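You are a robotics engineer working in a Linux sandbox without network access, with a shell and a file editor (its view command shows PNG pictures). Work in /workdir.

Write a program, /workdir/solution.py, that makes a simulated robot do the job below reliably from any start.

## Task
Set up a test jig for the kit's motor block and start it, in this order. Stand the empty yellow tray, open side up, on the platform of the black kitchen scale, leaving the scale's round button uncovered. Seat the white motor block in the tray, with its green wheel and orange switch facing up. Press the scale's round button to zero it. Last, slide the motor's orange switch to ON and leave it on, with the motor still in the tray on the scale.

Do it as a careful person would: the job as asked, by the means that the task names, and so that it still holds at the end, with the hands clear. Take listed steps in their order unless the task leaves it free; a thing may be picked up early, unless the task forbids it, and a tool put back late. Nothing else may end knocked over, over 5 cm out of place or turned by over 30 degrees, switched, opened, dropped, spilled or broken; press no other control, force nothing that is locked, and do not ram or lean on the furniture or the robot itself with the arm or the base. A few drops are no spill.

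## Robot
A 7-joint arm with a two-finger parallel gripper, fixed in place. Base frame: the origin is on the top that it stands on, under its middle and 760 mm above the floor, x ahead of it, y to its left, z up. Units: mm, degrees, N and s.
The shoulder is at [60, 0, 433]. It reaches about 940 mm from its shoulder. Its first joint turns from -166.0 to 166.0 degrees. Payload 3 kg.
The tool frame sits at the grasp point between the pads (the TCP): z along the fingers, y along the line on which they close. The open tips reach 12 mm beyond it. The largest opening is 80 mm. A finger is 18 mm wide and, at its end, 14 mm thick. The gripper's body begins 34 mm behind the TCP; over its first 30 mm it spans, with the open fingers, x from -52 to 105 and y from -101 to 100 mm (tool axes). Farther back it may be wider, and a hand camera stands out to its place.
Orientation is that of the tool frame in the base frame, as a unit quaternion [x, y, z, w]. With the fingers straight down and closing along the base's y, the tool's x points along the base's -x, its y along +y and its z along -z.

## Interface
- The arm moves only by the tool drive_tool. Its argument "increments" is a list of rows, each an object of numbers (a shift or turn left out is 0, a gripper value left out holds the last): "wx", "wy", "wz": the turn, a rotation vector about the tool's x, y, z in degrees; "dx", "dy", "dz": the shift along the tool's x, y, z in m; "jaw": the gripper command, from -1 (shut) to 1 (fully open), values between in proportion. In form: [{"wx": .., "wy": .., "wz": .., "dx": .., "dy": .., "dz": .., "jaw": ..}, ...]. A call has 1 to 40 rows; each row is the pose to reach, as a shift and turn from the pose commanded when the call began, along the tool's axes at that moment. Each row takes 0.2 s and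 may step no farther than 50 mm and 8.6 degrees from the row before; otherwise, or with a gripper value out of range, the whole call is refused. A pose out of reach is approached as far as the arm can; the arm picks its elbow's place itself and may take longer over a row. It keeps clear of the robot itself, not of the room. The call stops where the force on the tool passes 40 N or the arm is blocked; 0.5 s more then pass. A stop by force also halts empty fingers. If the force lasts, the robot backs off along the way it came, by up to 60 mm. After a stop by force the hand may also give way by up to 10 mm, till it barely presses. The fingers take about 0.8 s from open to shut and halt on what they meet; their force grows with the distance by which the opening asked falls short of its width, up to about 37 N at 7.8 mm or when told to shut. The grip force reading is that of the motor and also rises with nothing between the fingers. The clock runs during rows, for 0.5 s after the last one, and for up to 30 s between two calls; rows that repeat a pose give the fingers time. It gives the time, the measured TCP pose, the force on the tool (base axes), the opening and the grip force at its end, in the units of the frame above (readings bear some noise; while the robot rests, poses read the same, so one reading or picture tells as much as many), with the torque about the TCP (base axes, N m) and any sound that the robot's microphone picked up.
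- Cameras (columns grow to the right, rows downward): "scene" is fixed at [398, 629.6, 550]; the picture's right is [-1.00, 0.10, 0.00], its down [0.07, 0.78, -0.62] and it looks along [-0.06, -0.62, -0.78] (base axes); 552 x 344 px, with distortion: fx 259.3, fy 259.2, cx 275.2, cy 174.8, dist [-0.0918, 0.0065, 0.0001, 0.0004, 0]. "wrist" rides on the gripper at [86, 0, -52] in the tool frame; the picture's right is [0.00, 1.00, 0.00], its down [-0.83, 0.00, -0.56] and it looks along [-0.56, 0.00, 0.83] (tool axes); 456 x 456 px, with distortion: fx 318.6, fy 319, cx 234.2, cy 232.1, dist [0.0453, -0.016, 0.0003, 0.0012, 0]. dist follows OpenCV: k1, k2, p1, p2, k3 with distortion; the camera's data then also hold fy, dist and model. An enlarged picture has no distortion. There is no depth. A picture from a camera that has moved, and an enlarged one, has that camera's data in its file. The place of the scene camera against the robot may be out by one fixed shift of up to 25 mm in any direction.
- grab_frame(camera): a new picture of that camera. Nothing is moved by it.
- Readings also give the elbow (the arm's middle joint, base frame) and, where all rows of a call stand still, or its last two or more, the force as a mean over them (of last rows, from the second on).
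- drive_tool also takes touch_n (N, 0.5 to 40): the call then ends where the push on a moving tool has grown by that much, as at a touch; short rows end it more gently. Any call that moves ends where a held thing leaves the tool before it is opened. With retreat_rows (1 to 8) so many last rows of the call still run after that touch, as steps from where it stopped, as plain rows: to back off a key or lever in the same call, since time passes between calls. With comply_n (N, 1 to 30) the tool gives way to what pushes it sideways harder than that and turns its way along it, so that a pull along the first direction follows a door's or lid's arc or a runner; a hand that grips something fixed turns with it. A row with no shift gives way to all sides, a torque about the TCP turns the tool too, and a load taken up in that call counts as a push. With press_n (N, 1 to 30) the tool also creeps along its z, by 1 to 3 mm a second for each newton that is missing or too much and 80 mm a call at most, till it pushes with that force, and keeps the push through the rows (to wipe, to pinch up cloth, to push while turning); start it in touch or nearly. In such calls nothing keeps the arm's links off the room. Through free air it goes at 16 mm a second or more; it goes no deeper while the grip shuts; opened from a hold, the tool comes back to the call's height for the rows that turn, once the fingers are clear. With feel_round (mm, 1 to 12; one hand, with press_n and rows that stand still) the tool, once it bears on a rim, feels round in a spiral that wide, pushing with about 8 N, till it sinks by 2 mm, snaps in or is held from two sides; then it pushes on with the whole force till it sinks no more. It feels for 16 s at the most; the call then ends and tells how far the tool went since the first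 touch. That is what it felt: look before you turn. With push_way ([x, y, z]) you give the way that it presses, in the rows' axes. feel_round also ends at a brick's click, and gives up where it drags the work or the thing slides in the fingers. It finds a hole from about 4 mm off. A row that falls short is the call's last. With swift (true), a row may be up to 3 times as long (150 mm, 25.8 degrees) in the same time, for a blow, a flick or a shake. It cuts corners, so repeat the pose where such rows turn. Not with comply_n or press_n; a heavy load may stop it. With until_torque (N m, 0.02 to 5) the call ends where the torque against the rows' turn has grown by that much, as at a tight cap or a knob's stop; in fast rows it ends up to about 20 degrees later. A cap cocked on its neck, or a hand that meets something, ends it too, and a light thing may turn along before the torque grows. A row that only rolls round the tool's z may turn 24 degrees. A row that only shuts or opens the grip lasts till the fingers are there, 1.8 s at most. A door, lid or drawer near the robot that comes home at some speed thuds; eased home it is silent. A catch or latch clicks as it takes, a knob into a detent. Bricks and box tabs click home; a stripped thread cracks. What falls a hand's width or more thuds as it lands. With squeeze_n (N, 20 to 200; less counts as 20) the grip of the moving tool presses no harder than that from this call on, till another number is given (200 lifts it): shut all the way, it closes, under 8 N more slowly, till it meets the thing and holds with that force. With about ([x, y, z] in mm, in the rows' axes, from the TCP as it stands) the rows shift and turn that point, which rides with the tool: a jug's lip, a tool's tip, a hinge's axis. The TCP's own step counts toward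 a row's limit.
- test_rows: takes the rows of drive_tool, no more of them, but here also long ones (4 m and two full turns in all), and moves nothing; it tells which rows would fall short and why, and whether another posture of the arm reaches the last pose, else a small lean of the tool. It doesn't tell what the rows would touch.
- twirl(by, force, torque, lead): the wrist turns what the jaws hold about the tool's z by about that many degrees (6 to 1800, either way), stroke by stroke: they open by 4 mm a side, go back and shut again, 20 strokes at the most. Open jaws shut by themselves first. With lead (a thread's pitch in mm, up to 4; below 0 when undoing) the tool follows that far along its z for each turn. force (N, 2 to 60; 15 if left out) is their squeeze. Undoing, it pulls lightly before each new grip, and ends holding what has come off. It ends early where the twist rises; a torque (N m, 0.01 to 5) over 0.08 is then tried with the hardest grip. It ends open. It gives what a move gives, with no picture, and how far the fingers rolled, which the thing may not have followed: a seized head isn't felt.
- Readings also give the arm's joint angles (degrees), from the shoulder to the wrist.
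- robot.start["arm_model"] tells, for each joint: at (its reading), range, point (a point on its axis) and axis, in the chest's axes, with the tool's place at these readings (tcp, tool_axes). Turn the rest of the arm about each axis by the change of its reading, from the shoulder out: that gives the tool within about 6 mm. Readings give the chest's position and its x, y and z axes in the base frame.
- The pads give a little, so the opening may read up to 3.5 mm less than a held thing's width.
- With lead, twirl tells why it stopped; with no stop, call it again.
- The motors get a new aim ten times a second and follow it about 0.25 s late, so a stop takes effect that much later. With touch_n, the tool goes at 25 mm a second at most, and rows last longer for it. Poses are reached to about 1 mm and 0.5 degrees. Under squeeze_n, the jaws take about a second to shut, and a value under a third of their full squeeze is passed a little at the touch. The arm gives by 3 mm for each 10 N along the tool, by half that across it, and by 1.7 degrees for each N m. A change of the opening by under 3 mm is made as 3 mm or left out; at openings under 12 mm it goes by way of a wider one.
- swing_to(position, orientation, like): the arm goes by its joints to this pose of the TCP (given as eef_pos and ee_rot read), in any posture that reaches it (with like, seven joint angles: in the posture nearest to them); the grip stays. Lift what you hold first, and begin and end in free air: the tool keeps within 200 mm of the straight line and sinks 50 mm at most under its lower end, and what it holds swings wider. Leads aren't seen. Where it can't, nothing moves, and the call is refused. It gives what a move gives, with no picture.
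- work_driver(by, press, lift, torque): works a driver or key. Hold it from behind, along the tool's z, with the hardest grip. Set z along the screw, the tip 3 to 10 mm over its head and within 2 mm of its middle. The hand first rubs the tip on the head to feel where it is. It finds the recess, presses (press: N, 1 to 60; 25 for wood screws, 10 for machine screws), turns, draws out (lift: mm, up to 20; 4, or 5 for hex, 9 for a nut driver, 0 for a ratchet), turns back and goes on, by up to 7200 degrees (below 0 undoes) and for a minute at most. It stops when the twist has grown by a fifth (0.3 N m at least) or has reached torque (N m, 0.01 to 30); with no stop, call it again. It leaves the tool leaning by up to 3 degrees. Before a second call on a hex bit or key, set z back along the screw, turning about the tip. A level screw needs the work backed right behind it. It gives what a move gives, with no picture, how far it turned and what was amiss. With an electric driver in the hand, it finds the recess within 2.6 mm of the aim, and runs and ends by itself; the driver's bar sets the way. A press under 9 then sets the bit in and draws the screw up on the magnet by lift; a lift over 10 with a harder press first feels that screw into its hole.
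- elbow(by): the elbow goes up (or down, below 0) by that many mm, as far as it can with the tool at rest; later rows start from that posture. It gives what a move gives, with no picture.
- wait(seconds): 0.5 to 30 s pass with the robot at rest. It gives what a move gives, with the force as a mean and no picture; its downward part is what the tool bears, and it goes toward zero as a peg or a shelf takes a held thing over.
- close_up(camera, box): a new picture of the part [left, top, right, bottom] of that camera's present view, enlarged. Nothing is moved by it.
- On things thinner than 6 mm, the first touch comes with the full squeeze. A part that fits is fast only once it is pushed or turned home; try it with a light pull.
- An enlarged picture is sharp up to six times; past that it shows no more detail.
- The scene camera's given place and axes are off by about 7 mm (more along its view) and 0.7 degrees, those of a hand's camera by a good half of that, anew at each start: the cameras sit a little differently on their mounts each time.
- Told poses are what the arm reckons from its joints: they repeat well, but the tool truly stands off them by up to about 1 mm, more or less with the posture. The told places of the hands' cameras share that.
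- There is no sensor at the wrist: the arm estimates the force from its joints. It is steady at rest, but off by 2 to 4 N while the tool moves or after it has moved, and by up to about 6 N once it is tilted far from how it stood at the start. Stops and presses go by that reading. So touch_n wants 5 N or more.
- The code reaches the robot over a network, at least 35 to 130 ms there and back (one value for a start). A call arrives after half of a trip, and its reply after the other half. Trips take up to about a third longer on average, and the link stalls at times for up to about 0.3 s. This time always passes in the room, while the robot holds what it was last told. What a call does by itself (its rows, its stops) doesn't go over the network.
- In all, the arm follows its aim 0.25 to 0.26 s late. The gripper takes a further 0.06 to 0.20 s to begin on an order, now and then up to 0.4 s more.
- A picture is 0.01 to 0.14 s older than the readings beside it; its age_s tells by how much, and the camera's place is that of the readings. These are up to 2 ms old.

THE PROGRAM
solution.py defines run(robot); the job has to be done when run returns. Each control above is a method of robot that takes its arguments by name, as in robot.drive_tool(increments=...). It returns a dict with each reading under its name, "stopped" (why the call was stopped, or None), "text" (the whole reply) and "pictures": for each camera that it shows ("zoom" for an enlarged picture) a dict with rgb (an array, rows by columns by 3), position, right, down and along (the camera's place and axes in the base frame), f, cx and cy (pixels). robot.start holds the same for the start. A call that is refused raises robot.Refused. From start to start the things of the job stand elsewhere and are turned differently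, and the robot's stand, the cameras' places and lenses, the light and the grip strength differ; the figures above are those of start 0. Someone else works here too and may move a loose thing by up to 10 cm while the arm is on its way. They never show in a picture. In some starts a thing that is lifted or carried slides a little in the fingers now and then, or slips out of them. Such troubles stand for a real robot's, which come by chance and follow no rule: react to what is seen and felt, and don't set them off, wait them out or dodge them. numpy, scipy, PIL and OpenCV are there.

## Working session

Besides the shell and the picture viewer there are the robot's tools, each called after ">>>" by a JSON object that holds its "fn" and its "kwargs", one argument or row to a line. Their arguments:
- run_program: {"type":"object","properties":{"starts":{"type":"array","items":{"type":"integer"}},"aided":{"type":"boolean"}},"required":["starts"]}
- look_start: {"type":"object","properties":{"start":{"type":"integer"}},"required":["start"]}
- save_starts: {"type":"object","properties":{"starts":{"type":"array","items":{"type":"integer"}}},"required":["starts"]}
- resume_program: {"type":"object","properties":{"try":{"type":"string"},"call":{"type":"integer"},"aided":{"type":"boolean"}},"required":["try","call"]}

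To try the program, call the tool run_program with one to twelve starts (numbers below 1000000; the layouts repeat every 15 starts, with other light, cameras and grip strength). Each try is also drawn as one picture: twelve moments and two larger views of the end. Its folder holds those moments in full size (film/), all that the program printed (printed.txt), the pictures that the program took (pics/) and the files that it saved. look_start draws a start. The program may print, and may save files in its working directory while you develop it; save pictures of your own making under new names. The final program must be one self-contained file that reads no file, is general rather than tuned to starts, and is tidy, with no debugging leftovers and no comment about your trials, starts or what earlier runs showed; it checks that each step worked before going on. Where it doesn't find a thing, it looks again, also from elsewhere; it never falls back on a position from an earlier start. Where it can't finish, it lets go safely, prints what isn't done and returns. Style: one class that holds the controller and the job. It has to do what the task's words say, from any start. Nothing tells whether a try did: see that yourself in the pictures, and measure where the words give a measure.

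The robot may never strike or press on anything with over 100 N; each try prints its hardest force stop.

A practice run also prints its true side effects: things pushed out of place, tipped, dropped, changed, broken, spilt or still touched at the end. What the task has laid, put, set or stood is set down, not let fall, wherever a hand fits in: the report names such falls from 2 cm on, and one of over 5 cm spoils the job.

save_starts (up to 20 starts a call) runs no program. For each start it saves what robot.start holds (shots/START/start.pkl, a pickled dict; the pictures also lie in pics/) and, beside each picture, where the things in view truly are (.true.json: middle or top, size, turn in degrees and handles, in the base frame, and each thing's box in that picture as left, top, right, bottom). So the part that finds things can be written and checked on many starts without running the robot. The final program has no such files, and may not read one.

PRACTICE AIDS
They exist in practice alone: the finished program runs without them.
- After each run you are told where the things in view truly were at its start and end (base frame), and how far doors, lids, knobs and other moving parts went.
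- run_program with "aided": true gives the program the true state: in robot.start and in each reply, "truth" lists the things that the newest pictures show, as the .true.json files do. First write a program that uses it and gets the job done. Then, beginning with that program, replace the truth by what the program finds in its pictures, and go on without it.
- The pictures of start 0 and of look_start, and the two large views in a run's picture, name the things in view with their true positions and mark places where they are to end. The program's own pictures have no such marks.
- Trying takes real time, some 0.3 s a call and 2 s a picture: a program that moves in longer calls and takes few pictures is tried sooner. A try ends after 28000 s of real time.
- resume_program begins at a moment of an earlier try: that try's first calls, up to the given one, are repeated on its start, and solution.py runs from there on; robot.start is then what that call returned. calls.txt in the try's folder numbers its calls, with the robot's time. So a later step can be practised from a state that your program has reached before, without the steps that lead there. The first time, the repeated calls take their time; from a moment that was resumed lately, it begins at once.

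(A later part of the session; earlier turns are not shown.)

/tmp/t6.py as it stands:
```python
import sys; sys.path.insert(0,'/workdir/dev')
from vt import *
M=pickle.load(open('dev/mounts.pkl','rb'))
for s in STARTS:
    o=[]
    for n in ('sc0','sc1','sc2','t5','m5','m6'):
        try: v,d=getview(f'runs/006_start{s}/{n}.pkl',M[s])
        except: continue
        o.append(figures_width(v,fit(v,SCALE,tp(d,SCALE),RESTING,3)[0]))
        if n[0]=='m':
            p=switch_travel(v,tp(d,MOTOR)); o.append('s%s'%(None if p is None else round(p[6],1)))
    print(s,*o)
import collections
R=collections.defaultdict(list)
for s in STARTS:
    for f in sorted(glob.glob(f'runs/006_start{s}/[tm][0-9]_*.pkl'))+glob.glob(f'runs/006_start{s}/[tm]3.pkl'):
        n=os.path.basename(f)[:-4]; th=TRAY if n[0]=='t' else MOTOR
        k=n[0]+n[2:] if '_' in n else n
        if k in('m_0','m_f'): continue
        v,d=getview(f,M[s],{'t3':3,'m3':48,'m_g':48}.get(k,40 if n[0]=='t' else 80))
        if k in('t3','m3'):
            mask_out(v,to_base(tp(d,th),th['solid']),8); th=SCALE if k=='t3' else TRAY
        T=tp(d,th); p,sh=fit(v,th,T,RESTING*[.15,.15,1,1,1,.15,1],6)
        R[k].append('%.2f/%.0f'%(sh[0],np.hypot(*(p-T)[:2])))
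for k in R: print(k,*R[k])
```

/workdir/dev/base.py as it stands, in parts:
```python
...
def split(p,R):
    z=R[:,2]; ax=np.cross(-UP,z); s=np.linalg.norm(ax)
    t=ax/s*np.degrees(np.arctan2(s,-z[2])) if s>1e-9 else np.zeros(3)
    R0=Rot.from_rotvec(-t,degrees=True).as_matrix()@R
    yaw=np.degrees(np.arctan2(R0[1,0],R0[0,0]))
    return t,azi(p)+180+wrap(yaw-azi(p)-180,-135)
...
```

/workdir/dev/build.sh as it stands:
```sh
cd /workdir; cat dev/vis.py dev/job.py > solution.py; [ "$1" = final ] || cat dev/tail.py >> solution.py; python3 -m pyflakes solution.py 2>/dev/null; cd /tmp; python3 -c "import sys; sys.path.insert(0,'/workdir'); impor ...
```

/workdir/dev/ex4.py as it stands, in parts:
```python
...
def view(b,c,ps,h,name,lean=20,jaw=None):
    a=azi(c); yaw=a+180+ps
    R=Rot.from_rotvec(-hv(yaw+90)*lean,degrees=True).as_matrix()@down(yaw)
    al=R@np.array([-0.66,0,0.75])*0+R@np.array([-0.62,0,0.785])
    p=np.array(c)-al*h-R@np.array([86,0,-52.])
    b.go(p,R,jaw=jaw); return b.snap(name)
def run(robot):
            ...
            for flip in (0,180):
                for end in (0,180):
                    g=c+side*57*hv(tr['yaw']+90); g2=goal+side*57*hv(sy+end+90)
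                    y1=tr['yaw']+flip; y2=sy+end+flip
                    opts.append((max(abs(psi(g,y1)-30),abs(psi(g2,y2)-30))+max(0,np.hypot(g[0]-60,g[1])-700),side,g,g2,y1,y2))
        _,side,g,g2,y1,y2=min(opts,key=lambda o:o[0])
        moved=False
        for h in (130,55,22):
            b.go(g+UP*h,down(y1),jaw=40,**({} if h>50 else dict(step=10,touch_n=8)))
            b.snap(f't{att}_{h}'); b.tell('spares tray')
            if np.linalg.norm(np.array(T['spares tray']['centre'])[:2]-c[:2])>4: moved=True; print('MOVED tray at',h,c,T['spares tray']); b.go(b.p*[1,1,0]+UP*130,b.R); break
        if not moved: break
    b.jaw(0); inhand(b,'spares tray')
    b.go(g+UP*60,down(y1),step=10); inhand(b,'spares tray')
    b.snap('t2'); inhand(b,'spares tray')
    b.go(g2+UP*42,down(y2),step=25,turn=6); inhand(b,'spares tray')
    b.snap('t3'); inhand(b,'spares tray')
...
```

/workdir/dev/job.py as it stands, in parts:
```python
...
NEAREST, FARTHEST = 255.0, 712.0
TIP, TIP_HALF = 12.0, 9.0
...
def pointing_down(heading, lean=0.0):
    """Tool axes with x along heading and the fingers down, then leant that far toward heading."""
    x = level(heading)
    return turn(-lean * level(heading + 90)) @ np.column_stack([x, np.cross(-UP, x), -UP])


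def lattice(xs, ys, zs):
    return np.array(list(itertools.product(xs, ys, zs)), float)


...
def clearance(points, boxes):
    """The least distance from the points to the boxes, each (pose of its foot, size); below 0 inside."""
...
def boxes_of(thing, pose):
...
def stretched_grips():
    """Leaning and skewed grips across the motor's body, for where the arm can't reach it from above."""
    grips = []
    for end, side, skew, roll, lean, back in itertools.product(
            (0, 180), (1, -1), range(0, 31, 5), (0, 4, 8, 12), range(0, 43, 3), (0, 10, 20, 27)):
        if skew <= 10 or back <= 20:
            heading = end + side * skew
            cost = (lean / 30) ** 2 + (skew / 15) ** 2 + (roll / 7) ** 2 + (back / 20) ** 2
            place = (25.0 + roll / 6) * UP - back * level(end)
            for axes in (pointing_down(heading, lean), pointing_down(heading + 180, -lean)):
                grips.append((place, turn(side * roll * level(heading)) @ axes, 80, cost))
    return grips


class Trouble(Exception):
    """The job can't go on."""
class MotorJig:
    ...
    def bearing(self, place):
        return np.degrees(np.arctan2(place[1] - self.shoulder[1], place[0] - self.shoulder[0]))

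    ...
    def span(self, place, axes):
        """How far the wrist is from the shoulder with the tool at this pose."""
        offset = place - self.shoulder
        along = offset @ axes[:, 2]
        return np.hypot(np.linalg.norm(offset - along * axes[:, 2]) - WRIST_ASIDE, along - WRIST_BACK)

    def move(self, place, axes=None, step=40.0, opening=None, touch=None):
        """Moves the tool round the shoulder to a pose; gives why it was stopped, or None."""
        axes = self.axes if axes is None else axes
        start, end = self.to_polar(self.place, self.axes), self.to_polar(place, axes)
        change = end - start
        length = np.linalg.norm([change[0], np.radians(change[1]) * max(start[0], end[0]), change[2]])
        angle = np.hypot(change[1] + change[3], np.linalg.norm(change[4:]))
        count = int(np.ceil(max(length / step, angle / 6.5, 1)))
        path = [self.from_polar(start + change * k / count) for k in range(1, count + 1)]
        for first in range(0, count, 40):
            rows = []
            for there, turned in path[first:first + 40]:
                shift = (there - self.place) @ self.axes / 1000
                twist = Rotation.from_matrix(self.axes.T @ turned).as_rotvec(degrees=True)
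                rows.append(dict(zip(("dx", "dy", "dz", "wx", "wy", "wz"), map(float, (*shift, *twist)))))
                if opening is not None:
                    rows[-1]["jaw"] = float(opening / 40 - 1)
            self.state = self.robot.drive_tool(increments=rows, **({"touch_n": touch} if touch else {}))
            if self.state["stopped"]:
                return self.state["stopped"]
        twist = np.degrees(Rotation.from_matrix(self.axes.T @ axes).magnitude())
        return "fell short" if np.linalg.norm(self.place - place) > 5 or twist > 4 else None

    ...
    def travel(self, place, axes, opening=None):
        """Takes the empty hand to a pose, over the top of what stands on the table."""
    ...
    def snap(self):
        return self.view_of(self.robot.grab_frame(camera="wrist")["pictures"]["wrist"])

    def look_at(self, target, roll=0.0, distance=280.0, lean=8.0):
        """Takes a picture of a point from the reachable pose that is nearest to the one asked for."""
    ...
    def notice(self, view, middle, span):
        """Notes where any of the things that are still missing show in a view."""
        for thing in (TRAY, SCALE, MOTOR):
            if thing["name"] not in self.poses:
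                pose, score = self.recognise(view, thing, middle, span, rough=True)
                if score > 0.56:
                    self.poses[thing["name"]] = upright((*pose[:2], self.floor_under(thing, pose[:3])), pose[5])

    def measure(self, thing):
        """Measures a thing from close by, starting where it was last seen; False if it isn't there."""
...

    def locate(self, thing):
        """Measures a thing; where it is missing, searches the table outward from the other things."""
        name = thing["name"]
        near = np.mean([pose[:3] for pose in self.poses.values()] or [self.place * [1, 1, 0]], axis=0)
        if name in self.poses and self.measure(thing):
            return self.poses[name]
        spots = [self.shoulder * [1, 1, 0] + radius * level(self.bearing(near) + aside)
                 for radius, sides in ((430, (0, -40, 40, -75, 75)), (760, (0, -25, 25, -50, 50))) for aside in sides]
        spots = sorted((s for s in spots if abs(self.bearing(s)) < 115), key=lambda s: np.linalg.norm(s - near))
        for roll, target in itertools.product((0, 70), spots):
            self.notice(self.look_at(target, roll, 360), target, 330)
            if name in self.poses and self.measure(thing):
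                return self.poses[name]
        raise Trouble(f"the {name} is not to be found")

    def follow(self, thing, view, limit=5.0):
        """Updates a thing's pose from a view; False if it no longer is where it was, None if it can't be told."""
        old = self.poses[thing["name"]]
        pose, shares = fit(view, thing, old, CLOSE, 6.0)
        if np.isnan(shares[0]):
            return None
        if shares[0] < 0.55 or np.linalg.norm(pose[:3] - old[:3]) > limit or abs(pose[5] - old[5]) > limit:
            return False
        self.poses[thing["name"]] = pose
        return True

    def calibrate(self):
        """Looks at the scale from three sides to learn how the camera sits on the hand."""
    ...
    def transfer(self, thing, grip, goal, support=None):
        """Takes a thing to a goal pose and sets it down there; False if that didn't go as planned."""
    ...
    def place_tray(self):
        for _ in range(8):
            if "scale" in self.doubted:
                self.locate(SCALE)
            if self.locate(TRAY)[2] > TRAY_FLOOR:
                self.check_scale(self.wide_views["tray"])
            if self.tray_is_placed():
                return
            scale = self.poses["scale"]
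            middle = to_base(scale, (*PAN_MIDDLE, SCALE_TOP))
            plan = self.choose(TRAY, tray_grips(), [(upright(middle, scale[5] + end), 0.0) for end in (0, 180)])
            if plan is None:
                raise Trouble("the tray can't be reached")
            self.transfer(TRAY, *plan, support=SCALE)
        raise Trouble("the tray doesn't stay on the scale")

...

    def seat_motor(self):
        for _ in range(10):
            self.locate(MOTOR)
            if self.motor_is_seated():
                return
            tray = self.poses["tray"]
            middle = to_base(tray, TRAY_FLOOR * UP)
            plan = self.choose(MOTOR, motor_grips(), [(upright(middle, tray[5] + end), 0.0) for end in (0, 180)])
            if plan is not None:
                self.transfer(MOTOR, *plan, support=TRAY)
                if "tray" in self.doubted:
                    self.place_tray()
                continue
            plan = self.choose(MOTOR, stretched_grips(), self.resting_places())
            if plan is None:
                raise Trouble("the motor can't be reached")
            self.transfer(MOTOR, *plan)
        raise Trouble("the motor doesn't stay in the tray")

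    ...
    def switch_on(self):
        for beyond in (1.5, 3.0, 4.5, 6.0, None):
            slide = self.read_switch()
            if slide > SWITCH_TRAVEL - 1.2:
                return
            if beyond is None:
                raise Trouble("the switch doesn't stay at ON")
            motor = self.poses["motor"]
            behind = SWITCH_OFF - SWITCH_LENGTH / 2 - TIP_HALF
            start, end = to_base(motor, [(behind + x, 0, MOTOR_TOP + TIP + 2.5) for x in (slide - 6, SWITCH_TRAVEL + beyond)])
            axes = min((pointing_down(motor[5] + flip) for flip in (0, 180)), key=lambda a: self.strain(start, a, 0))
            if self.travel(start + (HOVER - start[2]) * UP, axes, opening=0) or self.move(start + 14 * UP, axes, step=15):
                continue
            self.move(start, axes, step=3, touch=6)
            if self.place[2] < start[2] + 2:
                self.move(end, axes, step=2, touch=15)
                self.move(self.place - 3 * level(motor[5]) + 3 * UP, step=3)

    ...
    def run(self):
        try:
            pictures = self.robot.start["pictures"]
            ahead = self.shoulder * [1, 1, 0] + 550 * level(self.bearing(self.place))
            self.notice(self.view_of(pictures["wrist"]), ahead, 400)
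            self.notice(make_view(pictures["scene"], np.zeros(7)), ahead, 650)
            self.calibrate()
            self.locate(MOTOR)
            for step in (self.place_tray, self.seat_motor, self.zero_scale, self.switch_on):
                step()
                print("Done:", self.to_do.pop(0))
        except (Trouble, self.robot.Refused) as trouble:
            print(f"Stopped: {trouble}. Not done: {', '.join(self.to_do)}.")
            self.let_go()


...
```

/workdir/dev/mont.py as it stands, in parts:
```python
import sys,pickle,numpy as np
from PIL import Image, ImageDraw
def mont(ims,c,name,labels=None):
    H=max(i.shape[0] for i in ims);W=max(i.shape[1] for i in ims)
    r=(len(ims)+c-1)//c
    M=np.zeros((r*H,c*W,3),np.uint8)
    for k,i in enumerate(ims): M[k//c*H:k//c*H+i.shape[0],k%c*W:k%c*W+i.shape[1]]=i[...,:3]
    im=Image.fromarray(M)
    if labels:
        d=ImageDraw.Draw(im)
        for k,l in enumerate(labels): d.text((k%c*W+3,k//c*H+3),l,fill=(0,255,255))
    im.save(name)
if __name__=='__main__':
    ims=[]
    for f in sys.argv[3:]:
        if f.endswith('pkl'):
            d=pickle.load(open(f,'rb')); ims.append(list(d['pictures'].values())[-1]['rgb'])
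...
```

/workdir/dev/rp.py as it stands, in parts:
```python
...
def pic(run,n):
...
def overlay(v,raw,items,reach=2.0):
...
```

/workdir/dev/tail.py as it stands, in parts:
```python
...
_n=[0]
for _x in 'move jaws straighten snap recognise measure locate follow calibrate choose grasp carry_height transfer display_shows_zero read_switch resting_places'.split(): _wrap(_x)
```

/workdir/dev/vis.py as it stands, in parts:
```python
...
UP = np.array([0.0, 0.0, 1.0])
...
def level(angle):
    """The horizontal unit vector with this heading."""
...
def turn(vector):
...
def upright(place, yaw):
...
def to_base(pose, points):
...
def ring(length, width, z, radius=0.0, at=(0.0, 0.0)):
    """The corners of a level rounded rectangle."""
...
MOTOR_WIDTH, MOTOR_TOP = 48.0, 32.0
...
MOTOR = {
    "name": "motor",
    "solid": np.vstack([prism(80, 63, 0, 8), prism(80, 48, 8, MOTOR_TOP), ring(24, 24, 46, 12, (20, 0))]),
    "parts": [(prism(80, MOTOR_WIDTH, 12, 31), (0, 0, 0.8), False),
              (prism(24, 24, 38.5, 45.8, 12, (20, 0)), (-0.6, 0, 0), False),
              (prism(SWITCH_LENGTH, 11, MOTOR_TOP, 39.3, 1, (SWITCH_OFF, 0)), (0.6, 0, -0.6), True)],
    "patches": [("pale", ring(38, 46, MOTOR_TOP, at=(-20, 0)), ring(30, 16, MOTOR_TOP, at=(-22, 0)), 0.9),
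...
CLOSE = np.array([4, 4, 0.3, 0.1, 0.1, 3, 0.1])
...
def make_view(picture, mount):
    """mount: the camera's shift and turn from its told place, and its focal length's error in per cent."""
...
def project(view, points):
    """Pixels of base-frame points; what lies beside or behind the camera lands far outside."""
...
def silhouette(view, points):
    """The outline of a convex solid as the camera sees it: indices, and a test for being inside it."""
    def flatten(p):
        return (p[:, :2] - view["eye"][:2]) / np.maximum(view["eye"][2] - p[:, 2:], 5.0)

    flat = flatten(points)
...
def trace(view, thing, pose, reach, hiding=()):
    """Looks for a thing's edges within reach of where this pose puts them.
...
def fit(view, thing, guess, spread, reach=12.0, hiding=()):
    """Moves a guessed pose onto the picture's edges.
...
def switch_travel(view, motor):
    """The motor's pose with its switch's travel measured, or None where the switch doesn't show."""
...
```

```bash
cd /workdir; cat > dev/lg.sh <<'E'
sed -E 's/ F\[[^]]*\]//; s/ +/ /g; s/choose (\w+) .* -> /choose \1 -> /; s/resting_places -> .*/resting_places/' /workdir/runs/$1/log.txt | grep -v 'snap\|measure'
E
bash dev/lg.sh 008_start30 | tail -n 14 | head -9; echo; bash dev/lg.sh 008_start32 | grep -A1 'choose motor\|jaws 0\|left the\|carry_h' | grep -v '^--\|grasp\|resting' | cut -c1-150 | sed -n '5,45p'; echo;  bash dev/lg.sh 008_start36 | tail -n 20 | cut -c1-150; ls runs/008_start30/pics | tail -n 4
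```

```text
 recognise view motor [636.8 587.5 0.3] 170 -> ([636.4 587.6 0. -0. 0. 302.6 -0. ],1.00) 
locate motor -> [636.4 587.6 0. -0. 0. 302.6 -0. ] 
choose motor -> None 
resting_places
choose motor -> (([20. -0. 26.3],R,80,4.89),[564.2 514. 0. 0. 0. 302.6 0. ]) 
 move [647.2 570.8 136.4] R opening=80 -> None | t161 p[647.6 571.7 137.1] w79.5 q[ 24 71 29 64 -8 32 -69] 
 follow motor view -> True [637.9 586.4 -0. 0. -0. 302.3 -0. ]
 move [648.6 569.5 71.3] R step=20 -> None | t162 p[648.3 569.8 70.8] w79.5 q[ 26 81 29 55 -8 31 -71] 
 follow motor view -> True [637.6 587. 0.1 0. 0. 302.1 -0. ]

choose motor -> (([10. -0. 25.],R,80,0.72),[586.6 491. 0. 0. 0. 174.7 0. ]) 
 move [643.6 554.5 135. ] R opening=80 -> None | t44 p[644.2 554.8 136.3] w79.6 q[ 67 73 -36 61 28 43 39] 
 jaws 0 -> None | t50 p[643.9 554.1 24.7] w49.0 q[ 60 90 -33 43 27 42 43] 
 carry_height motor [586.6 491. 0. 0. 0. 174.7 0. ] -> 21.00 
 move [643.9 554.1 46. ] step=10 -> None | t52 p[644.2 554.3 46.2] w49.0 q[ 62 85 -33 48 27 41 42] 
choose motor -> (([ 0. 0. 25.],R,76,0.00),[344.2 291.7 22.3 0. 0. 44.5 0. ]) 
 move [587. 491.6 135.1] R opening=76 -> None | t66 p[586.6 492.2 134.6] w75.8 q[ 42 53 2 82 -2 45 -131] 
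 jaws 0 -> None | t71 p[585.8 490.5 24.9] w47.9 q[ 42 68 1 73 -2 40 -131] 
 carry_height motor [344.2 291.7 22.3 0. 0. 44.5 0. ] -> 59.33 
 move [585.8 490.5 84.3] step=10 -> None | t73 p[585.6 490.4 83.8] w47.9 q[ 42 60 2 79 -3 42 -131] 
 move [344.2 291.7 84.3] R step=25 -> stopped in row 9: the ng left the tool | t75 p[484.9 410.5 83.9] w0.0 q[ 53 43 -8 114 15 24 -88] 
 jaws 60.00 -> None | t76 p[485.2 410.3 83.7] w59.7 q[ 53 43 -8 114 15 24 -88] 
choose motor -> (([ 0. 0. 25.],R,76,0.00),[344.2 291.7 22.3 0. 0. 44.5 0. ]) 
 move [480.5 447.8 135. ] R opening=76 -> None | t84 p[480.8 447.4 135.1] w75.6 q[ 59 39 -12 111 14 32 -76] 
 jaws 0 -> None | t89 p[479.7 447. 25.3] w47.9 q[ 56 54 -8 104 17 24 -78] 
 carry_height motor [344.2 291.7 22.3 0. 0. 44.5 0. ] -> 59.33 
 move [479.7 447. 84.3] step=10 -> stopped in row 6: the ng left the tool | t91 p[479.4 446.7 76.1] w0.0 q[ 57 47 -9 108 15 27 -77] 
 jaws 60.00 -> None | t93 p[479.3 446.7 76. ] w59.7 q[ 57 47 -9 108 15 27 -77] 
choose motor -> (([ 0. 0. 25.],R,76,0.00),[344.2 291.7 22.3 0. 0. 44.5 0. ]) 
 move [481.8 454.7 135. ] R opening=76 -> None | t99 p[481.3 455. 134.6] w75.6 q[ 60 40 -13 110 15 32 -70] 
 jaws 0 -> None | t104 p[481.8 454.2 25.6] w47.9 q[ 57 55 -9 102 18 25 -72] 
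 carry_height motor [344.2 291.7 22.3 0. 0. 44.5 0. ] -> 59.33 
 move [481.8 454.2 84.3] step=10 -> stopped in row 6: the ng left the tool | t106 p[481.3 454. 84.4] w13.7 q[ 58 46 -10 107 16 28 -71] 
 jaws 60.00 -> None | t108 p[481.4 454.1 84.5] w60.2 q[ 58 46 -10 107 16 28 -71] 
choose motor -> (([ 0. 0. 25.],R,76,0.00),[344.2 291.7 22.3 0. 0. 44.5 0. ]) 
 move [503.2 463. 135.1] R opening=76 -> None | t114 p[503.2 463.5 135. ] w76.0 q[ 57 42 -11 105 14 34 -70] 
 jaws 0 -> None | t120 p[501.9 462.7 25.8] w47.9 q[ 55 57 -9 97 16 27 -70] 
 carry_height motor [344.2 291.7 22.3 0. 0. 44.5 0. ] -> 59.33 
 move [501.9 462.7 84.3] step=10 -> None | t121 p[501.8 461.9 83.7] w47.9 q[ 57 49 -11 102 16 31 -70] 

 follow scale view -> True [332. 305.5 -0.4 -0.1 -0. 225.2 0. ]
display_shows_zero -> True 
 move [354.5 307. 177.1] R opening=80 -> None | t77 p[355.2 307. 177.3] w80.0 q[ 75 17 -27 141 14 39 -10] 
read_switch -> -0.08 
move [375. 328.3 115. ] R opening=0 -> None | t79 p[375. 328.5 115. ] w0.0 q[ 67 27 -15 142 28 13 -20] 
move [375. 328.3 82.5] R step=15 -> None | t80 p[374.2 329.1 82.6] w0.0 q[ 61 32 -9 140 32 10 -23] 
move [375. 328.3 68.5] R step=3 touch=6 -> None | t82 p[375.4 328. 68.6] w0.0 q[ 60 35 -7 138 32 8 -24] 
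move [361.3 314.3 68.5] R step=2 touch=15 -> None | t84 p[361.5 314.6 68.9] w0.0 q[ 58 34 -5 142 33 6 -25] 
move [363.6 316.7 71.9] step=3 -> None | t85 p[363.5 316.3 71.8] w0.0 q[ 58 33 -6 142 33 6 -25] 
 move [363.5 316.3 115. ] step=20 -> None | t86 p[363.2 316.7 114.5] w0.0 q[ 66 26 -14 145 31 12 -23] 
 move [355. 307.4 177.1] R opening=80 -> None | t88 p[355.2 307.7 176.7] w79.7 q[ 76 17 -28 141 13 39 -9] 
read_switch -> 10.42 
move [365.9 320.2 115. ] R opening=0 -> None | t89 p[366.1 320.2 115.3] w0.0 q[ 66 26 -14 144 30 13 -22] 
move [365.9 320.2 82.4] R step=15 -> None | t90 p[365.5 320.2 82.2] w0.0 q[ 62 32 -9 141 36 8 -27] 
move [365.9 320.2 68.4] R step=3 touch=6 -> None | t92 p[366.1 320.1 68.6] w0.0 q[ 61 34 -8 140 36 7 -27] 
move [358.6 312.6 68.4] R step=2 touch=15 -> None | t94 p[358.5 312.9 69.1] w0.0 q[ 60 34 -7 142 36 6 -28] 
move [360.6 315.1 72.1] step=3 -> None | t94 p[360.9 314.5 71.3] w0.0 q[ 60 33 -7 141 36 7 -27] 
 move [360.9 314.5 115. ] step=20 -> None | t96 p[360.7 314.7 115.1] w0.0 q[ 67 26 -14 145 31 12 -23] 
 move [353.5 306.6 177. ] R opening=80 -> None | t97 p[353.5 306. 177.4] w79.6 q[ 76 16 -28 142 13 38 -10] 
read_switch -> 11.31 
140_wrist.json
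140_wrist.png
142_wrist.json
142_wrist.png
```

```bash
cd /workdir; bash dev/lg.sh 008_start30 | tail -n 5 | cut -c1-150; grep calibrate runs/008_start3[06]/log.txt; ls runs/008_start36/pics | tail -n 6 | tr '\n' ' '; cat > /tmp/t.py <<'E'
import sys; sys.path.insert(0,'/workdir/dev')
from rp import *
import re,glob
def mount(run): return np.array(re.search(r'calibrate -> None \[(.*)\]',open(f'runs/{run}/log.txt').read()).group(1).split(),float)
ims=[]
c=pic('008_start30',142); v=make_view(c,mount('008_start30')); S=upright((637.6,587,0),302.1); print(fit(v,MOTOR,S,CLOSE,6.)); ims.append(overlay(v,c['rgb'],[(MOTOR,S)]))
ns=sorted(int(f[-13:-10]) for f in glob.glob('runs/008_start36/pics/*_wrist.png'))
for n in ns[-2:]:
    c=pic('008_start36',n); v=make_view(c,mount('008_start36')); p=switch_travel(v,upright((341,292,22),-134)); print(p)
    e=trace(v,MOTOR,p,2.); im=cv2.resize(c['rgb'],None,fx=4,fy=4,interpolation=cv2.INTER_CUBIC)
    for r in e: cv2.circle(im,tuple((r[5:7]*4+1.5).round().astype(int).tolist()),1,(0,255,0),-1)
    u=(project(v,to_base(p,(-8,0,35)))*4).astype(int); ims.append(im[u[1]-228:u[1]+228,u[0]-228:u[0]+228])
mont(ims,3,'/tmp/a.png')
E
python3 /tmp/t.py
```

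```text
 move [648.2 570. 26.5] R step=6 touch=7 -> None | t165 p[647.3 569.4 26.2] w79.5 q[ 28 89 28 44 -7 33 -73] 
 follow motor view -> False [637.6 587. 0.1 0. 0. 302.1 -0. ]
 grasp motor ([20. -0. 26.3],R,80,4.89) -> False 
transfer motor ([20. -0. 26.3],R,80,4.89) [564.2 514. 0. 0. 0. 302.6 0. ] -> False 
move [647.3 569.4 115. ] step=20 -> None | t166 p[646.9 569.6 114.9] w79.5 q[ 24 73 29 62 -8 31 -69] 
runs/008_start30/log.txt:calibrate -> None [ 6.1 -1.5  1.4  0.1  0.6 -0.3  0.1]
runs/008_start36/log.txt:calibrate -> None [ -0.8  -3.9 -10.2   0.1   0.1  -0.1  -0.3]
065_wrist.json 065_wrist.png 074_wrist.json 074_wrist.png 084_wrist.json 084_wrist.png (array([637.51, 585.68,   1.55,   0.05,  -0.11, 302.3 ,  -0.  ]), array([0.56,  nan, 0.2 ]))
[ 340.34  293.72   21.92   -0.01    0.   -133.9    10.42]
[ 338.69  292.01   21.9    -0.01   -0.   -133.63   11.35]
```

View /tmp/a.png

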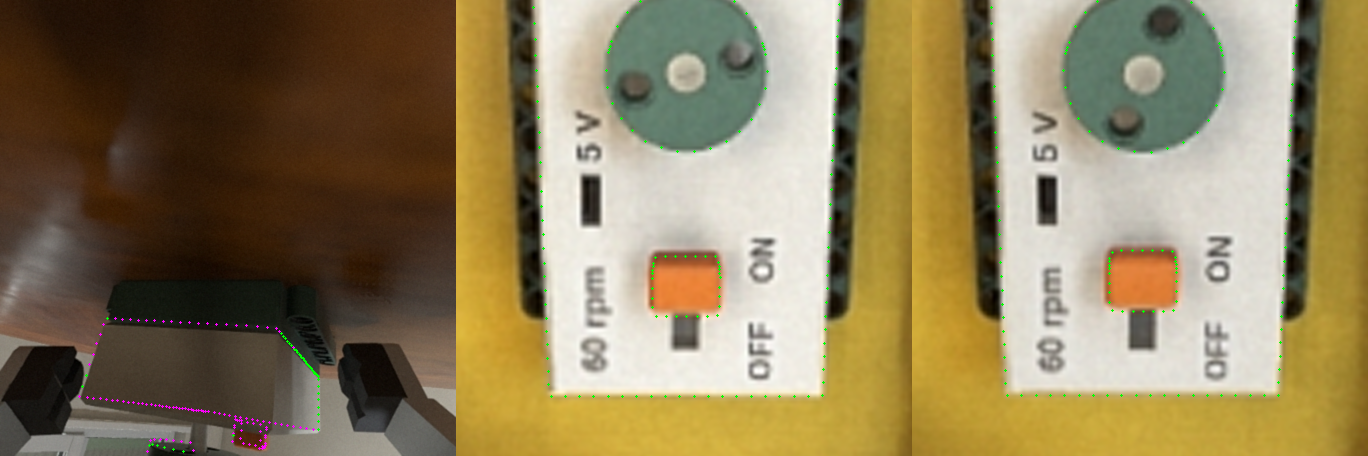

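```bash
cd /workdir; cat > dev/ed.py <<'E'
class Ed:
    def __init__(s,f): s.f='/workdir/dev/'+f; s.s=open(s.f).read()
    def rep(s,a,b):
        assert s.s.count(a)==1,(s.s.count(a),a); s.s=s.s.replace(a,b)
    def between(s,a,b,new):
        i=s.s.index(a); j=s.s.index(b,i); s.s=s.s[:i]+new+s.s[j:]
    def __enter__(s): return s
    def __exit__(s,t,*a):
        if t is None: open(s.f,'w').write(s.s)
E
python3 - <<'E'
import sys; sys.path.insert(0,'/workdir/dev')
from ed import Ed
with Ed('vis.py') as e:
    e.rep('''    def flatten(p):
        return (p[:, :2] - view["eye"][:2]) / np.maximum(view["eye"][2] - p[:, 2:], 5.0)
''','''    rays = points - view["eye"]
    toward = -UP if rays[:, 2].max() < -20 else rays.mean(0)
    facing = Rotation.align_vectors([toward], [-UP])[0].as_matrix() if toward[:2].any() else np.eye(3)

    def flatten(p):
        q = (p - view["eye"]) @ facing
        return q[:, :2] / np.maximum(-q[:, 2:], 5.0)
''')
    e.rep("(0.6, 0, -0.6), True","(0.25, 0, -0.75), True")
with Ed('job.py') as e:
    e.rep('''            for axes in (pointing_down(heading, lean), pointing_down(heading + 180, -lean)):
                grips.append((place, turn(side * roll * level(heading)) @ axes, 80, cost))''','''            for axes, low_camera in ((pointing_down(heading, lean), 0), (pointing_down(heading + 180, -lean), lean / 15)):
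                grips.append((place, turn(side * roll * level(heading)) @ axes, 80, cost + low_camera))''')
    e.rep("opening=None, touch=None):","opening=None, **feel):")
    e.rep('''**({"touch_n": touch} if touch else {}))''','''**feel)''')
    e.s=e.s.replace("touch=","touch_n=")
    e.between('    def locate(','    def follow(','''    def search(self, thing):
        """Measures a thing; where it is missing, scans the table outward from the other things."""
        name = thing["name"]
        near = self.poses[name][:3] if name in self.poses else np.mean(
            [pose[:3] for pose in self.poses.values()] or [self.place * [1, 1, 0]], axis=0)
        if name in self.poses and self.measure(thing):
            return True
        spots = [self.shoulder * [1, 1, 0] + radius * level(self.bearing(near) + aside)
                 for radius, sides in ((430, (0, -40, 40, -75, 75)), (760, (0, -25, 25, -50, 50))) for aside in sides]
        spots = sorted((s for s in spots if abs(self.bearing(s)) < 115), key=lambda s: np.linalg.norm(s - near))
        for roll, target in itertools.product((0, 70), spots):
            self.notice(self.look_at(target, roll, 360), target, 330)
            if name in self.poses and self.measure(thing):
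                return True
        return False

    def locate(self, thing):
        if not self.search(thing):
            raise Trouble(f"the {thing['name']} is not to be found")
        return self.poses[thing["name"]]

''')
    e.rep('''            self.calibrate()
            self.locate(MOTOR)''','''            self.calibrate()
            self.search(MOTOR)''')
    e.rep('''    def seat_motor(self):
        for _ in range(10):''','''    def draw_motor_nearer(self):
        """Pulls the motor toward the robot with the fingertips on its top; False if they can't reach that."""
        motor = self.poses["motor"]
        knobs = boxes_of(MOTOR, motor)[2:]
        options = []
        for inset in (12, 9, 6, 4, 2):
            top = lattice(np.linspace(inset - 40, 40 - inset, 9), np.linspace(inset - 24, 24 - inset, 5), [MOTOR_TOP])
            wheel = ring(24 - 2 * inset, 24 - 2 * inset, 46, 12 - inset, (20, 0))
            for index, point in enumerate(to_base(motor, np.vstack([top, wheel]))):
                for lean in (20, 32, 43):
                    axes = pointing_down(self.bearing(point), lean)
                    place = point - axes @ (-TIP_HALF, 0, TIP)
                    tips = lattice((-9, -3, 3, 9), np.linspace(-14, 14, 5), (TIP, 0)) @ axes.T + place
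                    if self.span(place, axes) < FARTHEST + 5 and (index >= len(top) or clearance(tips, knobs) > 1):
                        options.append((lean / 20 + self.radius(point) / 50 - inset, place, axes))
        if not options:
            return False
        _, place, axes = min(options, key=lambda option: option[0])
        inward = -level(self.bearing(place))
        if not self.travel(place + 40 * UP, axes, opening=0) and self.follow(MOTOR, self.snap()):
            self.move(place - 4 * UP, axes, step=3, touch_n=6)
            if abs(self.place[2] - place[2]) < 5:
                self.move(self.place + 50 * inward, step=4, press_n=6, push_way=(-UP @ self.axes).tolist())
        return True

    def seat_motor(self):
        for _ in range(16):''')
    e.rep('''            if plan is None:
                raise Trouble("the motor can't be reached")
            self.transfer(MOTOR, *plan)
''','''            if plan is not None:
                self.transfer(MOTOR, *plan)
            elif not self.draw_motor_nearer():
                raise Trouble("the motor can't be reached")
''')
    e.rep("(1.5, 3.0, 4.5, 6.0, None)","(2.5, 3.5, 5.0, 6.0, None)")
    e.rep("for _ in range(8):\n            if \"scale\"","for _ in range(12):\n            if \"scale\"")
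E
sed -i 's/read_switch resting_places/read_switch resting_places draw_motor_nearer/' dev/tail.py; bash dev/build.sh; python3 /tmp/t.py; python3 /tmp/t6.py | cut -c1-150 | head -15
```

```text
(array([636.16, 589.03,   0.85,  -0.03,  -0.07, 302.48,   0.01]), array([0.71, 0.87, 0.59]))
[ 340.35  293.71   21.94   -0.01    0.   -133.91   11.23]
[ 338.7   292.01   21.91   -0.01   -0.   -133.64   12.06]
15 30.0 29.0 None 49.0 50.0 s-0.3 50.0 s-0.3
17 30.0 29.0 None 49.0 51.0 s-0.1 50.0 s-0.2
18 30.0 29.0 None 49.0 50.0 s-0.2 50.0 s-0.4
20 30.0 29.0 None 30.0 49.0 s0.3 48.0 s-0.1
21 29.0 29.0 None 48.0 50.0 s0.1 50.0 s0.1
22 30.0 29.0 None 48.0 50.0 s0.3 50.0 s-0.0
23 30.0 29.0 None 49.0 49.0 sNone 48.0 sNone
24 30.0 29.0 None 49.0 51.0 s0.3 50.0 s-0.0
25 30.0 29.0 None 48.0 48.0 sNone 49.0 sNone
26 30.0 29.0 None 31.0 49.0 s0.4 49.0 s0.0
27 30.0 29.0 None 49.0 51.0 s-0.1 50.0 s-0.2
28 30.0 28.0 None 47.0 50.0 s-0.4 49.0 s-0.2
m_110h 1.00/1 1.00/2 1.00/1 1.00/1 0.96/0 1.00/1 1.00/1 1.00/1 1.00/1 1.00/1 0.99/1 1.00/1 1.00/1 1.00/1 1.00/1 1.00/2 1.00/2 1.00/1 1.00/1 1.00/0 1.0
m_45h 1.00/1 1.00/1 0.96/1 1.00/0 1.00/1 1.00/1 0.88/1 1.00/1 1.00/1 1.00/1 1.00/1 1.00/1 1.00/1 1.00/1 1.00/2 1.00/1 1.00/1 1.00/2 0.99/1 1.00/1 1.00
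m_0h 0.94/1 0.94/1 1.00/0 1.00/1 1.00/1 1.00/1 1.00/1 1.00/0 0.99/1 0.93/0 1.00/1 1.00/1 1.00/1 1.00/1 1.00/1 1.00/1 1.00/1 1.00/1 1.00/1 1.00/0 0.90/
```

>>> {"fn": "run_program", "kwargs": {
  "starts": [3,30,37,38,39,40]
}}

```text
start 3: the program ran to its end; ended at 133 s after 82 calls; force stops 0; side effects: none; picture: runs/009_start3/film.png
truly, at the start (base frame, mm): spares tray middle [433.0, 412.0, 14.0], turned -72.0 degrees; kitchen scale pan top [310.0, 256.0, 18.0], turned -135.0 degrees; kit motor middle [586.0, 644.0, 16.0], turned -13.0 degrees; spares tray top [433.0, 412.0, 4.0], turned -72.0 degrees; kitchen scale tare button middle [197.0, 291.0, 19.0], slid to -0.0 (shut 0.0, open 2.0); motor switch middle [559.0, 651.0, 36.0], slid to 0.0 (shut 0.0, open 12.0); wing section left edge pin middle [432.0, 27.0, 4.0], turned -70.0 degrees; wing section back left panel middle [403.0, 38.0, 4.0], turned -160.0 degrees; wing section middle panel middle [392.0, 68.0, 4.0], turned -160.0 degrees; short pin middle [398.0, 4.0, 2.0], turned -157.0 degrees; wing section right edge pin middle [387.0, 11.0, 4.0], turned -70.0 degrees; wing section front left panel middle [383.0, 90.0, 4.0], turned -160.0 degrees; large section long pin middle [551.0, -10.0, 4.0], turned 141.0 degrees; large section long pin middle [541.0, -23.0, 4.0], turned 141.0 degrees; large section long pin middle [531.0, -35.0, 4.0], turned 141.0 degrees; large section long pin middle [526.0, -41.0, 4.0], turned 141.0 degrees
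truly, at the end (base frame, mm): spares tray middle [310.0, 256.0, 32.0], turned -135.0 degrees; kitchen scale pan top [310.0, 256.0, 18.0], turned -135.0 degrees; kit motor middle [306.0, 255.0, 38.0], turned -134.0 degrees; spares tray top [310.0, 256.0, 22.0], turned -135.0 degrees; kitchen scale tare button middle [197.0, 291.0, 19.0], slid to -0.0 (shut 0.0, open 2.0); motor switch middle [318.0, 267.0, 58.0], slid to 12.0 (shut 0.0, open 12.0); motor rotor middle [293.0, 241.0, 64.0], turned to 1421.0 degrees (shut 0.0, open 360.0); kitchen scale middle [297.0, 269.0, 9.0], turned -135.0 degrees; wing section front left panel middle [383.0, 90.0, 4.0], turned -160.0 degrees; wing section front right panel middle [301.0, 60.0, 4.0], turned -160.0 degrees; wing section middle panel middle [392.0, 68.0, 4.0], turned -160.0 degrees; wing section slot beam middle [306.0, 45.0, 4.0], turned -160.0 degrees; wing section back left panel middle [403.0, 38.0, 4.0], turned -160.0 degrees; wing section back right panel middle [320.0, 8.0, 4.0], turned -160.0 degrees; wing section end beam middle [266.0, 14.0, 4.0], turned -70.0 degrees; fifteen-hole beam middle [627.0, 228.0, 4.0], turned -175.0 degrees
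truly, parts that move: kitchen scale tare button slides from 0 (shut) to 2 (open) mm: -0 at the start, -0 to 1.6 on the way, -0 at the end; motor switch slides from 0 (shut) to 12 (open) mm: 0 at the start, 0 to 12 on the way, 12 at the end; motor rotor turns from 0 (shut) to 360 (open) degrees: -0 at the start, -0 to 1421 on the way, 1421 at the end
The tray has moved.
Done: tray on the scale
Done: motor in the tray
Done: scale zeroed
Done: motor switched on

start 30: the program ran to its end; ended at 134 s after 88 calls; force stops 0; side effects: none; picture: runs/009_start30/film.png
truly, at the start (base frame, mm): spares tray middle [463.0, 410.0, 14.0], turned 56.0 degrees; kitchen scale pan top [310.0, 256.0, 18.0], turned -135.0 degrees; kit motor middle [638.0, 587.0, 16.0], turned -58.0 degrees; spares tray top [463.0, 410.0, 4.0], turned 56.0 degrees; kitchen scale tare button middle [197.0, 291.0, 19.0], slid to -0.0 (shut 0.0, open 2.0); motor switch middle [623.0, 611.0, 36.0], slid to 0.0 (shut 0.0, open 12.0)
truly, at the end (base frame, mm): spares tray middle [311.0, 258.0, 32.0], turned 45.0 degrees; kitchen scale pan top [310.0, 256.0, 18.0], turned -135.0 degrees; kit motor middle [306.0, 258.0, 38.0], turned -134.0 degrees; spares tray top [311.0, 258.0, 22.0], turned 45.0 degrees; kitchen scale tare button middle [197.0, 291.0, 19.0], slid to -0.0 (shut 0.0, open 2.0); motor switch middle [317.0, 269.0, 58.0], slid to 12.0 (shut 0.0, open 12.0); motor rotor middle [292.0, 243.0, 64.0], turned to 1485.8 degrees (shut 0.0, open 360.0); kitchen scale middle [297.0, 269.0, 9.0], turned -135.0 degrees; wing section front left panel middle [383.0, 90.0, 4.0], turned -160.0 degrees; wing section front right panel middle [301.0, 60.0, 4.0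], turned -160.0 degrees; wing section middle panel middle [392.0, 68.0, 4.0], turned -160.0 degrees; wing section slot beam middle [306.0, 45.0, 4.0], turned -160.0 degrees; wing section back left panel middle [403.0, 38.0, 4.0], turned -160.0 degrees; wing section back right panel middle [320.0, 8.0, 4.0], turned -160.0 degrees; wing section end beam middle [266.0, 14.0, 4.0], turned -70.0 degrees; fifteen-hole beam middle [627.0, 228.0, 4.0], turned -175.0 degrees
truly, parts that move: kitchen scale tare button slides from 0 (shut) to 2 (open) mm: -0 at the start, -0 to 1.5 on the way, -0 at the end; motor switch slides from 0 (shut) to 12 (open) mm: 0 at the start, 0 to 12 on the way, 12 at the end; motor rotor turns from 0 (shut) to 360 (open) degrees: 0 at the start, 0 to 1485.8 on the way, 1485.8 at the end
The tray has moved.
Done: tray on the scale
Done: motor in the tray
Done: scale zeroed
Done: motor switched on

start 37: the program ran to its end; ended at 91 s after 61 calls; force stops 0; side effects: none; picture: runs/009_start37/film.png
truly, at the start (base frame, mm): spares tray middle [432.0, 443.0, 14.0], turned 142.0 degrees; kitchen scale pan top [345.0, 291.0, 18.0], turned -135.0 degrees; kit motor middle [519.0, 620.0, 16.0], turned -112.0 degrees; spares tray top [432.0, 443.0, 4.0], turned 142.0 degrees; kitchen scale tare button middle [233.0, 326.0, 19.0], slid to -0.0 (shut 0.0, open 2.0); motor switch middle [529.0, 645.0, 36.0], slid to 0.0 (shut 0.0, open 12.0); kitchen scale middle [332.0, 304.0, 9.0], turned -135.0 degrees; motor rotor middle [511.0, 601.0, 42.0], turned to 0.0 degrees (shut 0.0, open 360.0); wing section front right panel middle [336.0, 95.0, 4.0], turned -160.0 degrees; wing section front left panel middle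 [419.0, 126.0, 4.0], turned -160.0 degrees
truly, at the end (base frame, mm): spares tray middle [344.0, 291.0, 32.0], turned 45.0 degrees; kitchen scale pan top [345.0, 291.0, 18.0], turned -135.0 degrees; kit motor middle [344.0, 288.0, 38.0], turned -135.0 degrees; spares tray top [344.0, 291.0, 22.0], turned 45.0 degrees; kitchen scale tare button middle [233.0, 326.0, 19.0], slid to -0.0 (shut 0.0, open 2.0); motor switch middle [355.0, 299.0, 58.0], slid to 12.0 (shut 0.0, open 12.0); motor rotor middle [329.0, 274.0, 64.0], turned to 1496.6 degrees (shut 0.0, open 360.0); kitchen scale middle [332.0, 304.0, 9.0], turned -135.0 degrees; wing section front left panel middle [419.0, 126.0, 4.0], turned -160.0 degrees; wing section front right panel middle [336.0, 95.0, 4.0], turned -160.0 degrees; wing section middle panel middle [427.0, 103.0, 4.0], turned -160.0 degrees; wing section back left panel middle [438.0, 73.0, 4.0], turned -160.0 degrees; fifteen-hole beam middle [662.0, 263.0, 4.0], turned -175.0 degrees; fifteen-hole beam middle [665.0, 255.0, 4.0], turned -175.0 degrees; wide panel middle [675.0, 324.0, 4.0], turned -90.0 degrees; eleven-hole beam middle [620.0, 93.0, 4.0], turned 161.0 degrees
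truly, parts that move: kitchen scale tare button slides from 0 (shut) to 2 (open) mm: -0 at the start, -0 to 1.6 on the way, -0 at the end; motor switch slides from 0 (shut) to 12 (open) mm: 0 at the start, 0 to 12 on the way, 12 at the end; motor rotor turns from 0 (shut) to 360 (open) degrees: 0 at the start, 0 to 1496.6 on the way, 1496.6 at the end
Done: tray on the scale
Done: motor in the tray
Done: scale zeroed
Done: motor switched on

start 38: the program ran to its end; ended at 88 s after 61 calls; force stops 0; side effects: none; picture: runs/009_start38/film.png
truly, at the start (base frame, mm): spares tray middle [486.0, 441.0, 14.0], turned 130.0 degrees; kitchen scale pan top [345.0, 291.0, 18.0], turned -135.0 degrees; kit motor middle [556.0, 558.0, 16.0], turned 30.0 degrees; spares tray top [486.0, 441.0, 4.0], turned 130.0 degrees; kitchen scale tare button middle [233.0, 326.0, 19.0], slid to -0.0 (shut 0.0, open 2.0); motor switch middle [532.0, 544.0, 36.0], slid to 0.0 (shut 0.0, open 12.0); kitchen scale middle [332.0, 304.0, 9.0], turned -135.0 degrees; motor rotor middle [574.0, 568.0, 42.0], turned to 0.0 degrees (shut 0.0, open 360.0)
truly, at the end (base frame, mm): spares tray middle [345.0, 292.0, 32.0], turned 45.0 degrees; kitchen scale pan top [345.0, 291.0, 18.0], turned -135.0 degrees; kit motor middle [347.0, 294.0, 38.0], turned 45.0 degrees; spares tray top [345.0, 292.0, 22.0], turned 45.0 degrees; kitchen scale tare button middle [233.0, 326.0, 19.0], slid to -0.0 (shut 0.0, open 2.0); motor switch middle [336.0, 283.0, 58.0], slid to 12.0 (shut 0.0, open 12.0); motor rotor middle [362.0, 309.0, 64.0], turned to 1547.0 degrees (shut 0.0, open 360.0); kitchen scale middle [332.0, 304.0, 9.0], turned -135.0 degrees; wing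 section front left panel middle [419.0, 126.0, 4.0], turned -160.0 degrees; wing section front right panel middle [336.0, 95.0, 4.0], turned -160.0 degrees; wing section middle panel middle [427.0, 103.0, 4.0], turned -160.0 degrees; wing section back left panel middle [438.0, 73.0, 4.0], turned -160.0 degrees; fifteen-hole beam middle [662.0, 263.0, 4.0], turned -175.0 degrees; fifteen-hole beam middle [665.0, 255.0, 4.0], turned -175.0 degrees; wide panel middle [675.0, 324.0, 4.0], turned -90.0 degrees; eleven-hole beam middle [620.0, 93.0, 4.0], turned 161.0 degrees
truly, parts that move: kitchen scale tare button slides from 0 (shut) to 2 (open) mm: -0 at the start, -0 to 1.5 on the way, -0 at the end; motor switch slides from 0 (shut) to 12 (open) mm: 0 at the start, 0 to 12 on the way, 12 at the end; motor rotor turns from 0 (shut) to 360 (open) degrees: 0 at the start, 0 to 1547 on the way, 1547 at the end
Done: tray on the scale
Done: motor in the tray
Done: scale zeroed
Done: motor switched on

start 39: the program ran to its end; ended at 104 s after 68 calls; force stops 0; side effects: none; picture: runs/009_start39/film.png
truly, at the start (base frame, mm): spares tray middle [542.0, 408.0, 14.0], turned -34.0 degrees; kitchen scale pan top [345.0, 291.0, 18.0], turned -135.0 degrees; kit motor middle [645.0, 507.0, 16.0], turned -86.0 degrees; spares tray top [542.0, 408.0, 4.0], turned -34.0 degrees; kitchen scale tare button middle [233.0, 326.0, 19.0], slid to -0.0 (shut 0.0, open 2.0); motor switch middle [643.0, 535.0, 36.0], slid to 0.0 (shut 0.0, open 12.0); kitchen scale middle [332.0, 304.0, 9.0], turned -135.0 degrees
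truly, at the end (base frame, mm): spares tray middle [343.0, 292.0, 32.0], turned -135.0 degrees; kitchen scale pan top [345.0, 291.0, 18.0], turned -135.0 degrees; kit motor middle [342.0, 293.0, 38.0], turned -135.0 degrees; spares tray top [343.0, 292.0, 22.0], turned -135.0 degrees; kitchen scale tare button middle [233.0, 326.0, 19.0], slid to -0.0 (shut 0.0, open 2.0); motor switch middle [354.0, 304.0, 58.0], slid to 11.6 (shut 0.0, open 12.0); motor rotor middle [328.0, 278.0, 64.0], turned to 1421.0 degrees (shut 0.0, open 360.0); kitchen scale middle [332.0, 304.0, 9.0], turned -135.0 degrees; wing section front left panel middle [419.0, 126.0, 4.0], turned -160.0 degrees; wing section front right panel middle [336.0, 95.0, 4.0], turned -160.0 degrees; wing section slot beam middle [341.0, 80.0, 4.0], turned -160.0 degrees; wing section back right panel middle [355.0, 43.0, 4.0], turned -160.0 degrees; wing section end beam middle [302.0, 49.0, 4.0], turned -70.0 degrees; fifteen-hole beam middle [662.0, 263.0, 4.0], turned -175.0 degrees; fifteen-hole beam middle [665.0, 255.0, 4.0], turned -175.0 degrees; wide panel middle [675.0, 324.0, 4.0], turned -90.0 degrees
truly, parts that move: kitchen scale tare button slides from 0 (shut) to 2 (open) mm: -0 at the start, -0 to 1.6 on the way, -0 at the end; motor switch slides from 0 (shut) to 12 (open) mm: 0 at the start, 0 to 11.6 on the way, 11.6 at the end; motor rotor turns from 0 (shut) to 360 (open) degrees: -0 at the start, -0 to 1421 on the way, 1421 at the end
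The tray has moved.
Done: tray on the scale
Done: motor in the tray
Done: scale zeroed
Done: motor switched on

start 40: the program ran to its end; ended at 128 s after 83 calls; force stops 0; side effects: none; picture: runs/009_start40/film.png
truly, at the start (base frame, mm): spares tray middle [617.0, 21.0, 14.0], turned -60.0 degrees; kitchen scale pan top [400.0, -38.0, 18.0], turned 180.0 degrees; kit motor middle [859.0, 35.0, 16.0], turned 22.0 degrees; spares tray top [617.0, 21.0, 4.0], turned -60.0 degrees; wing section front left panel middle [335.0, -207.0, 4.0], turned 155.0 degrees; wing section middle panel middle [325.0, -229.0, 4.0], turned 155.0 degrees; wing section back left panel middle [311.0, -258.0, 4.0], turned 155.0 degrees; kitchen scale middle [400.0, -20.0, 9.0], turned 180.0 degrees; eleven-hole beam middle [454.0, -372.0, 4.0], turned 116.0 degrees; fifteen-hole beam middle [604.0, -282.0, 4.0], turned 140.0 degrees; fifteen-hole beam middle [600.0, -290.0, 4.0], turned 140.0 degrees; short pin middle [562.0, -336.0, 2.0], turned 54.0 degrees; short pin middle [581.0, -323.0, 2.0], turned 119.0 degrees; wing section front right panel middle [255.0, -170.0, 4.0], turned 155.0 degrees; short pin middle [566.0, -340.0, 2.0], turned 53.0 degrees; long pin middle [514.0, -377.0, 2.0], turned 153.0 degrees
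truly, at the end (base frame, mm): spares tray middle [400.0, -37.0, 32.0], turned 180.0 degrees; kitchen scale pan top [400.0, -38.0, 18.0], turned 180.0 degrees; kit motor middle [402.0, -36.0, 38.0], turned 0.0 degrees; spares tray top [400.0, -37.0, 22.0], turned 180.0 degrees; kitchen scale tare button middle [345.0, 66.0, 19.0], slid to -0.0 (shut 0.0, open 2.0); motor switch middle [386.0, -36.0, 58.0], slid to 12.0 (shut 0.0, open 12.0); motor rotor middle [422.0, -36.0, 64.0], turned to 1529.0 degrees (shut 0.0, open 360.0); kitchen scale middle [400.0, -20.0, 9.0], turned 180.0 degrees; wing section front left panel middle [335.0, -207.0, 4.0], turned 155.0 degrees; wing section front right panel middle [255.0, -170.0, 4.0], turned 155.0 degrees; wing section middle panel middle [325.0, -229.0, 4.0], turned 155.0 degrees; wing section slot beam middle [248.0, -185.0, 4.0], turned 155.0 degrees; wing section back left panel middle [311.0, -258.0, 4.0], turned 155.0 degrees; wing section back right panel middle [231.0, -221.0, 4.0], turned 155.0 degrees; wing section end beam middle [198.0, -179.0, 4.0], turned -115.0 degrees; fifteen-hole beam middle [604.0, -282.0, 4.0], turned 140.0 degrees
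truly, parts that move: kitchen scale tare button slides from 0 (shut) to 2 (open) mm: -0 at the start, -0 to 1.5 on the way, -0 at the end; motor switch slides from 0 (shut) to 12 (open) mm: 0 at the start, 0 to 12 on the way, 12 at the end; motor rotor turns from 0 (shut) to 360 (open) degrees: -0 at the start, -0 to 1529 on the way, 1529 at the end
Done: tray on the scale
Done: motor in the tray
Done: scale zeroed
Done: motor switched on
```

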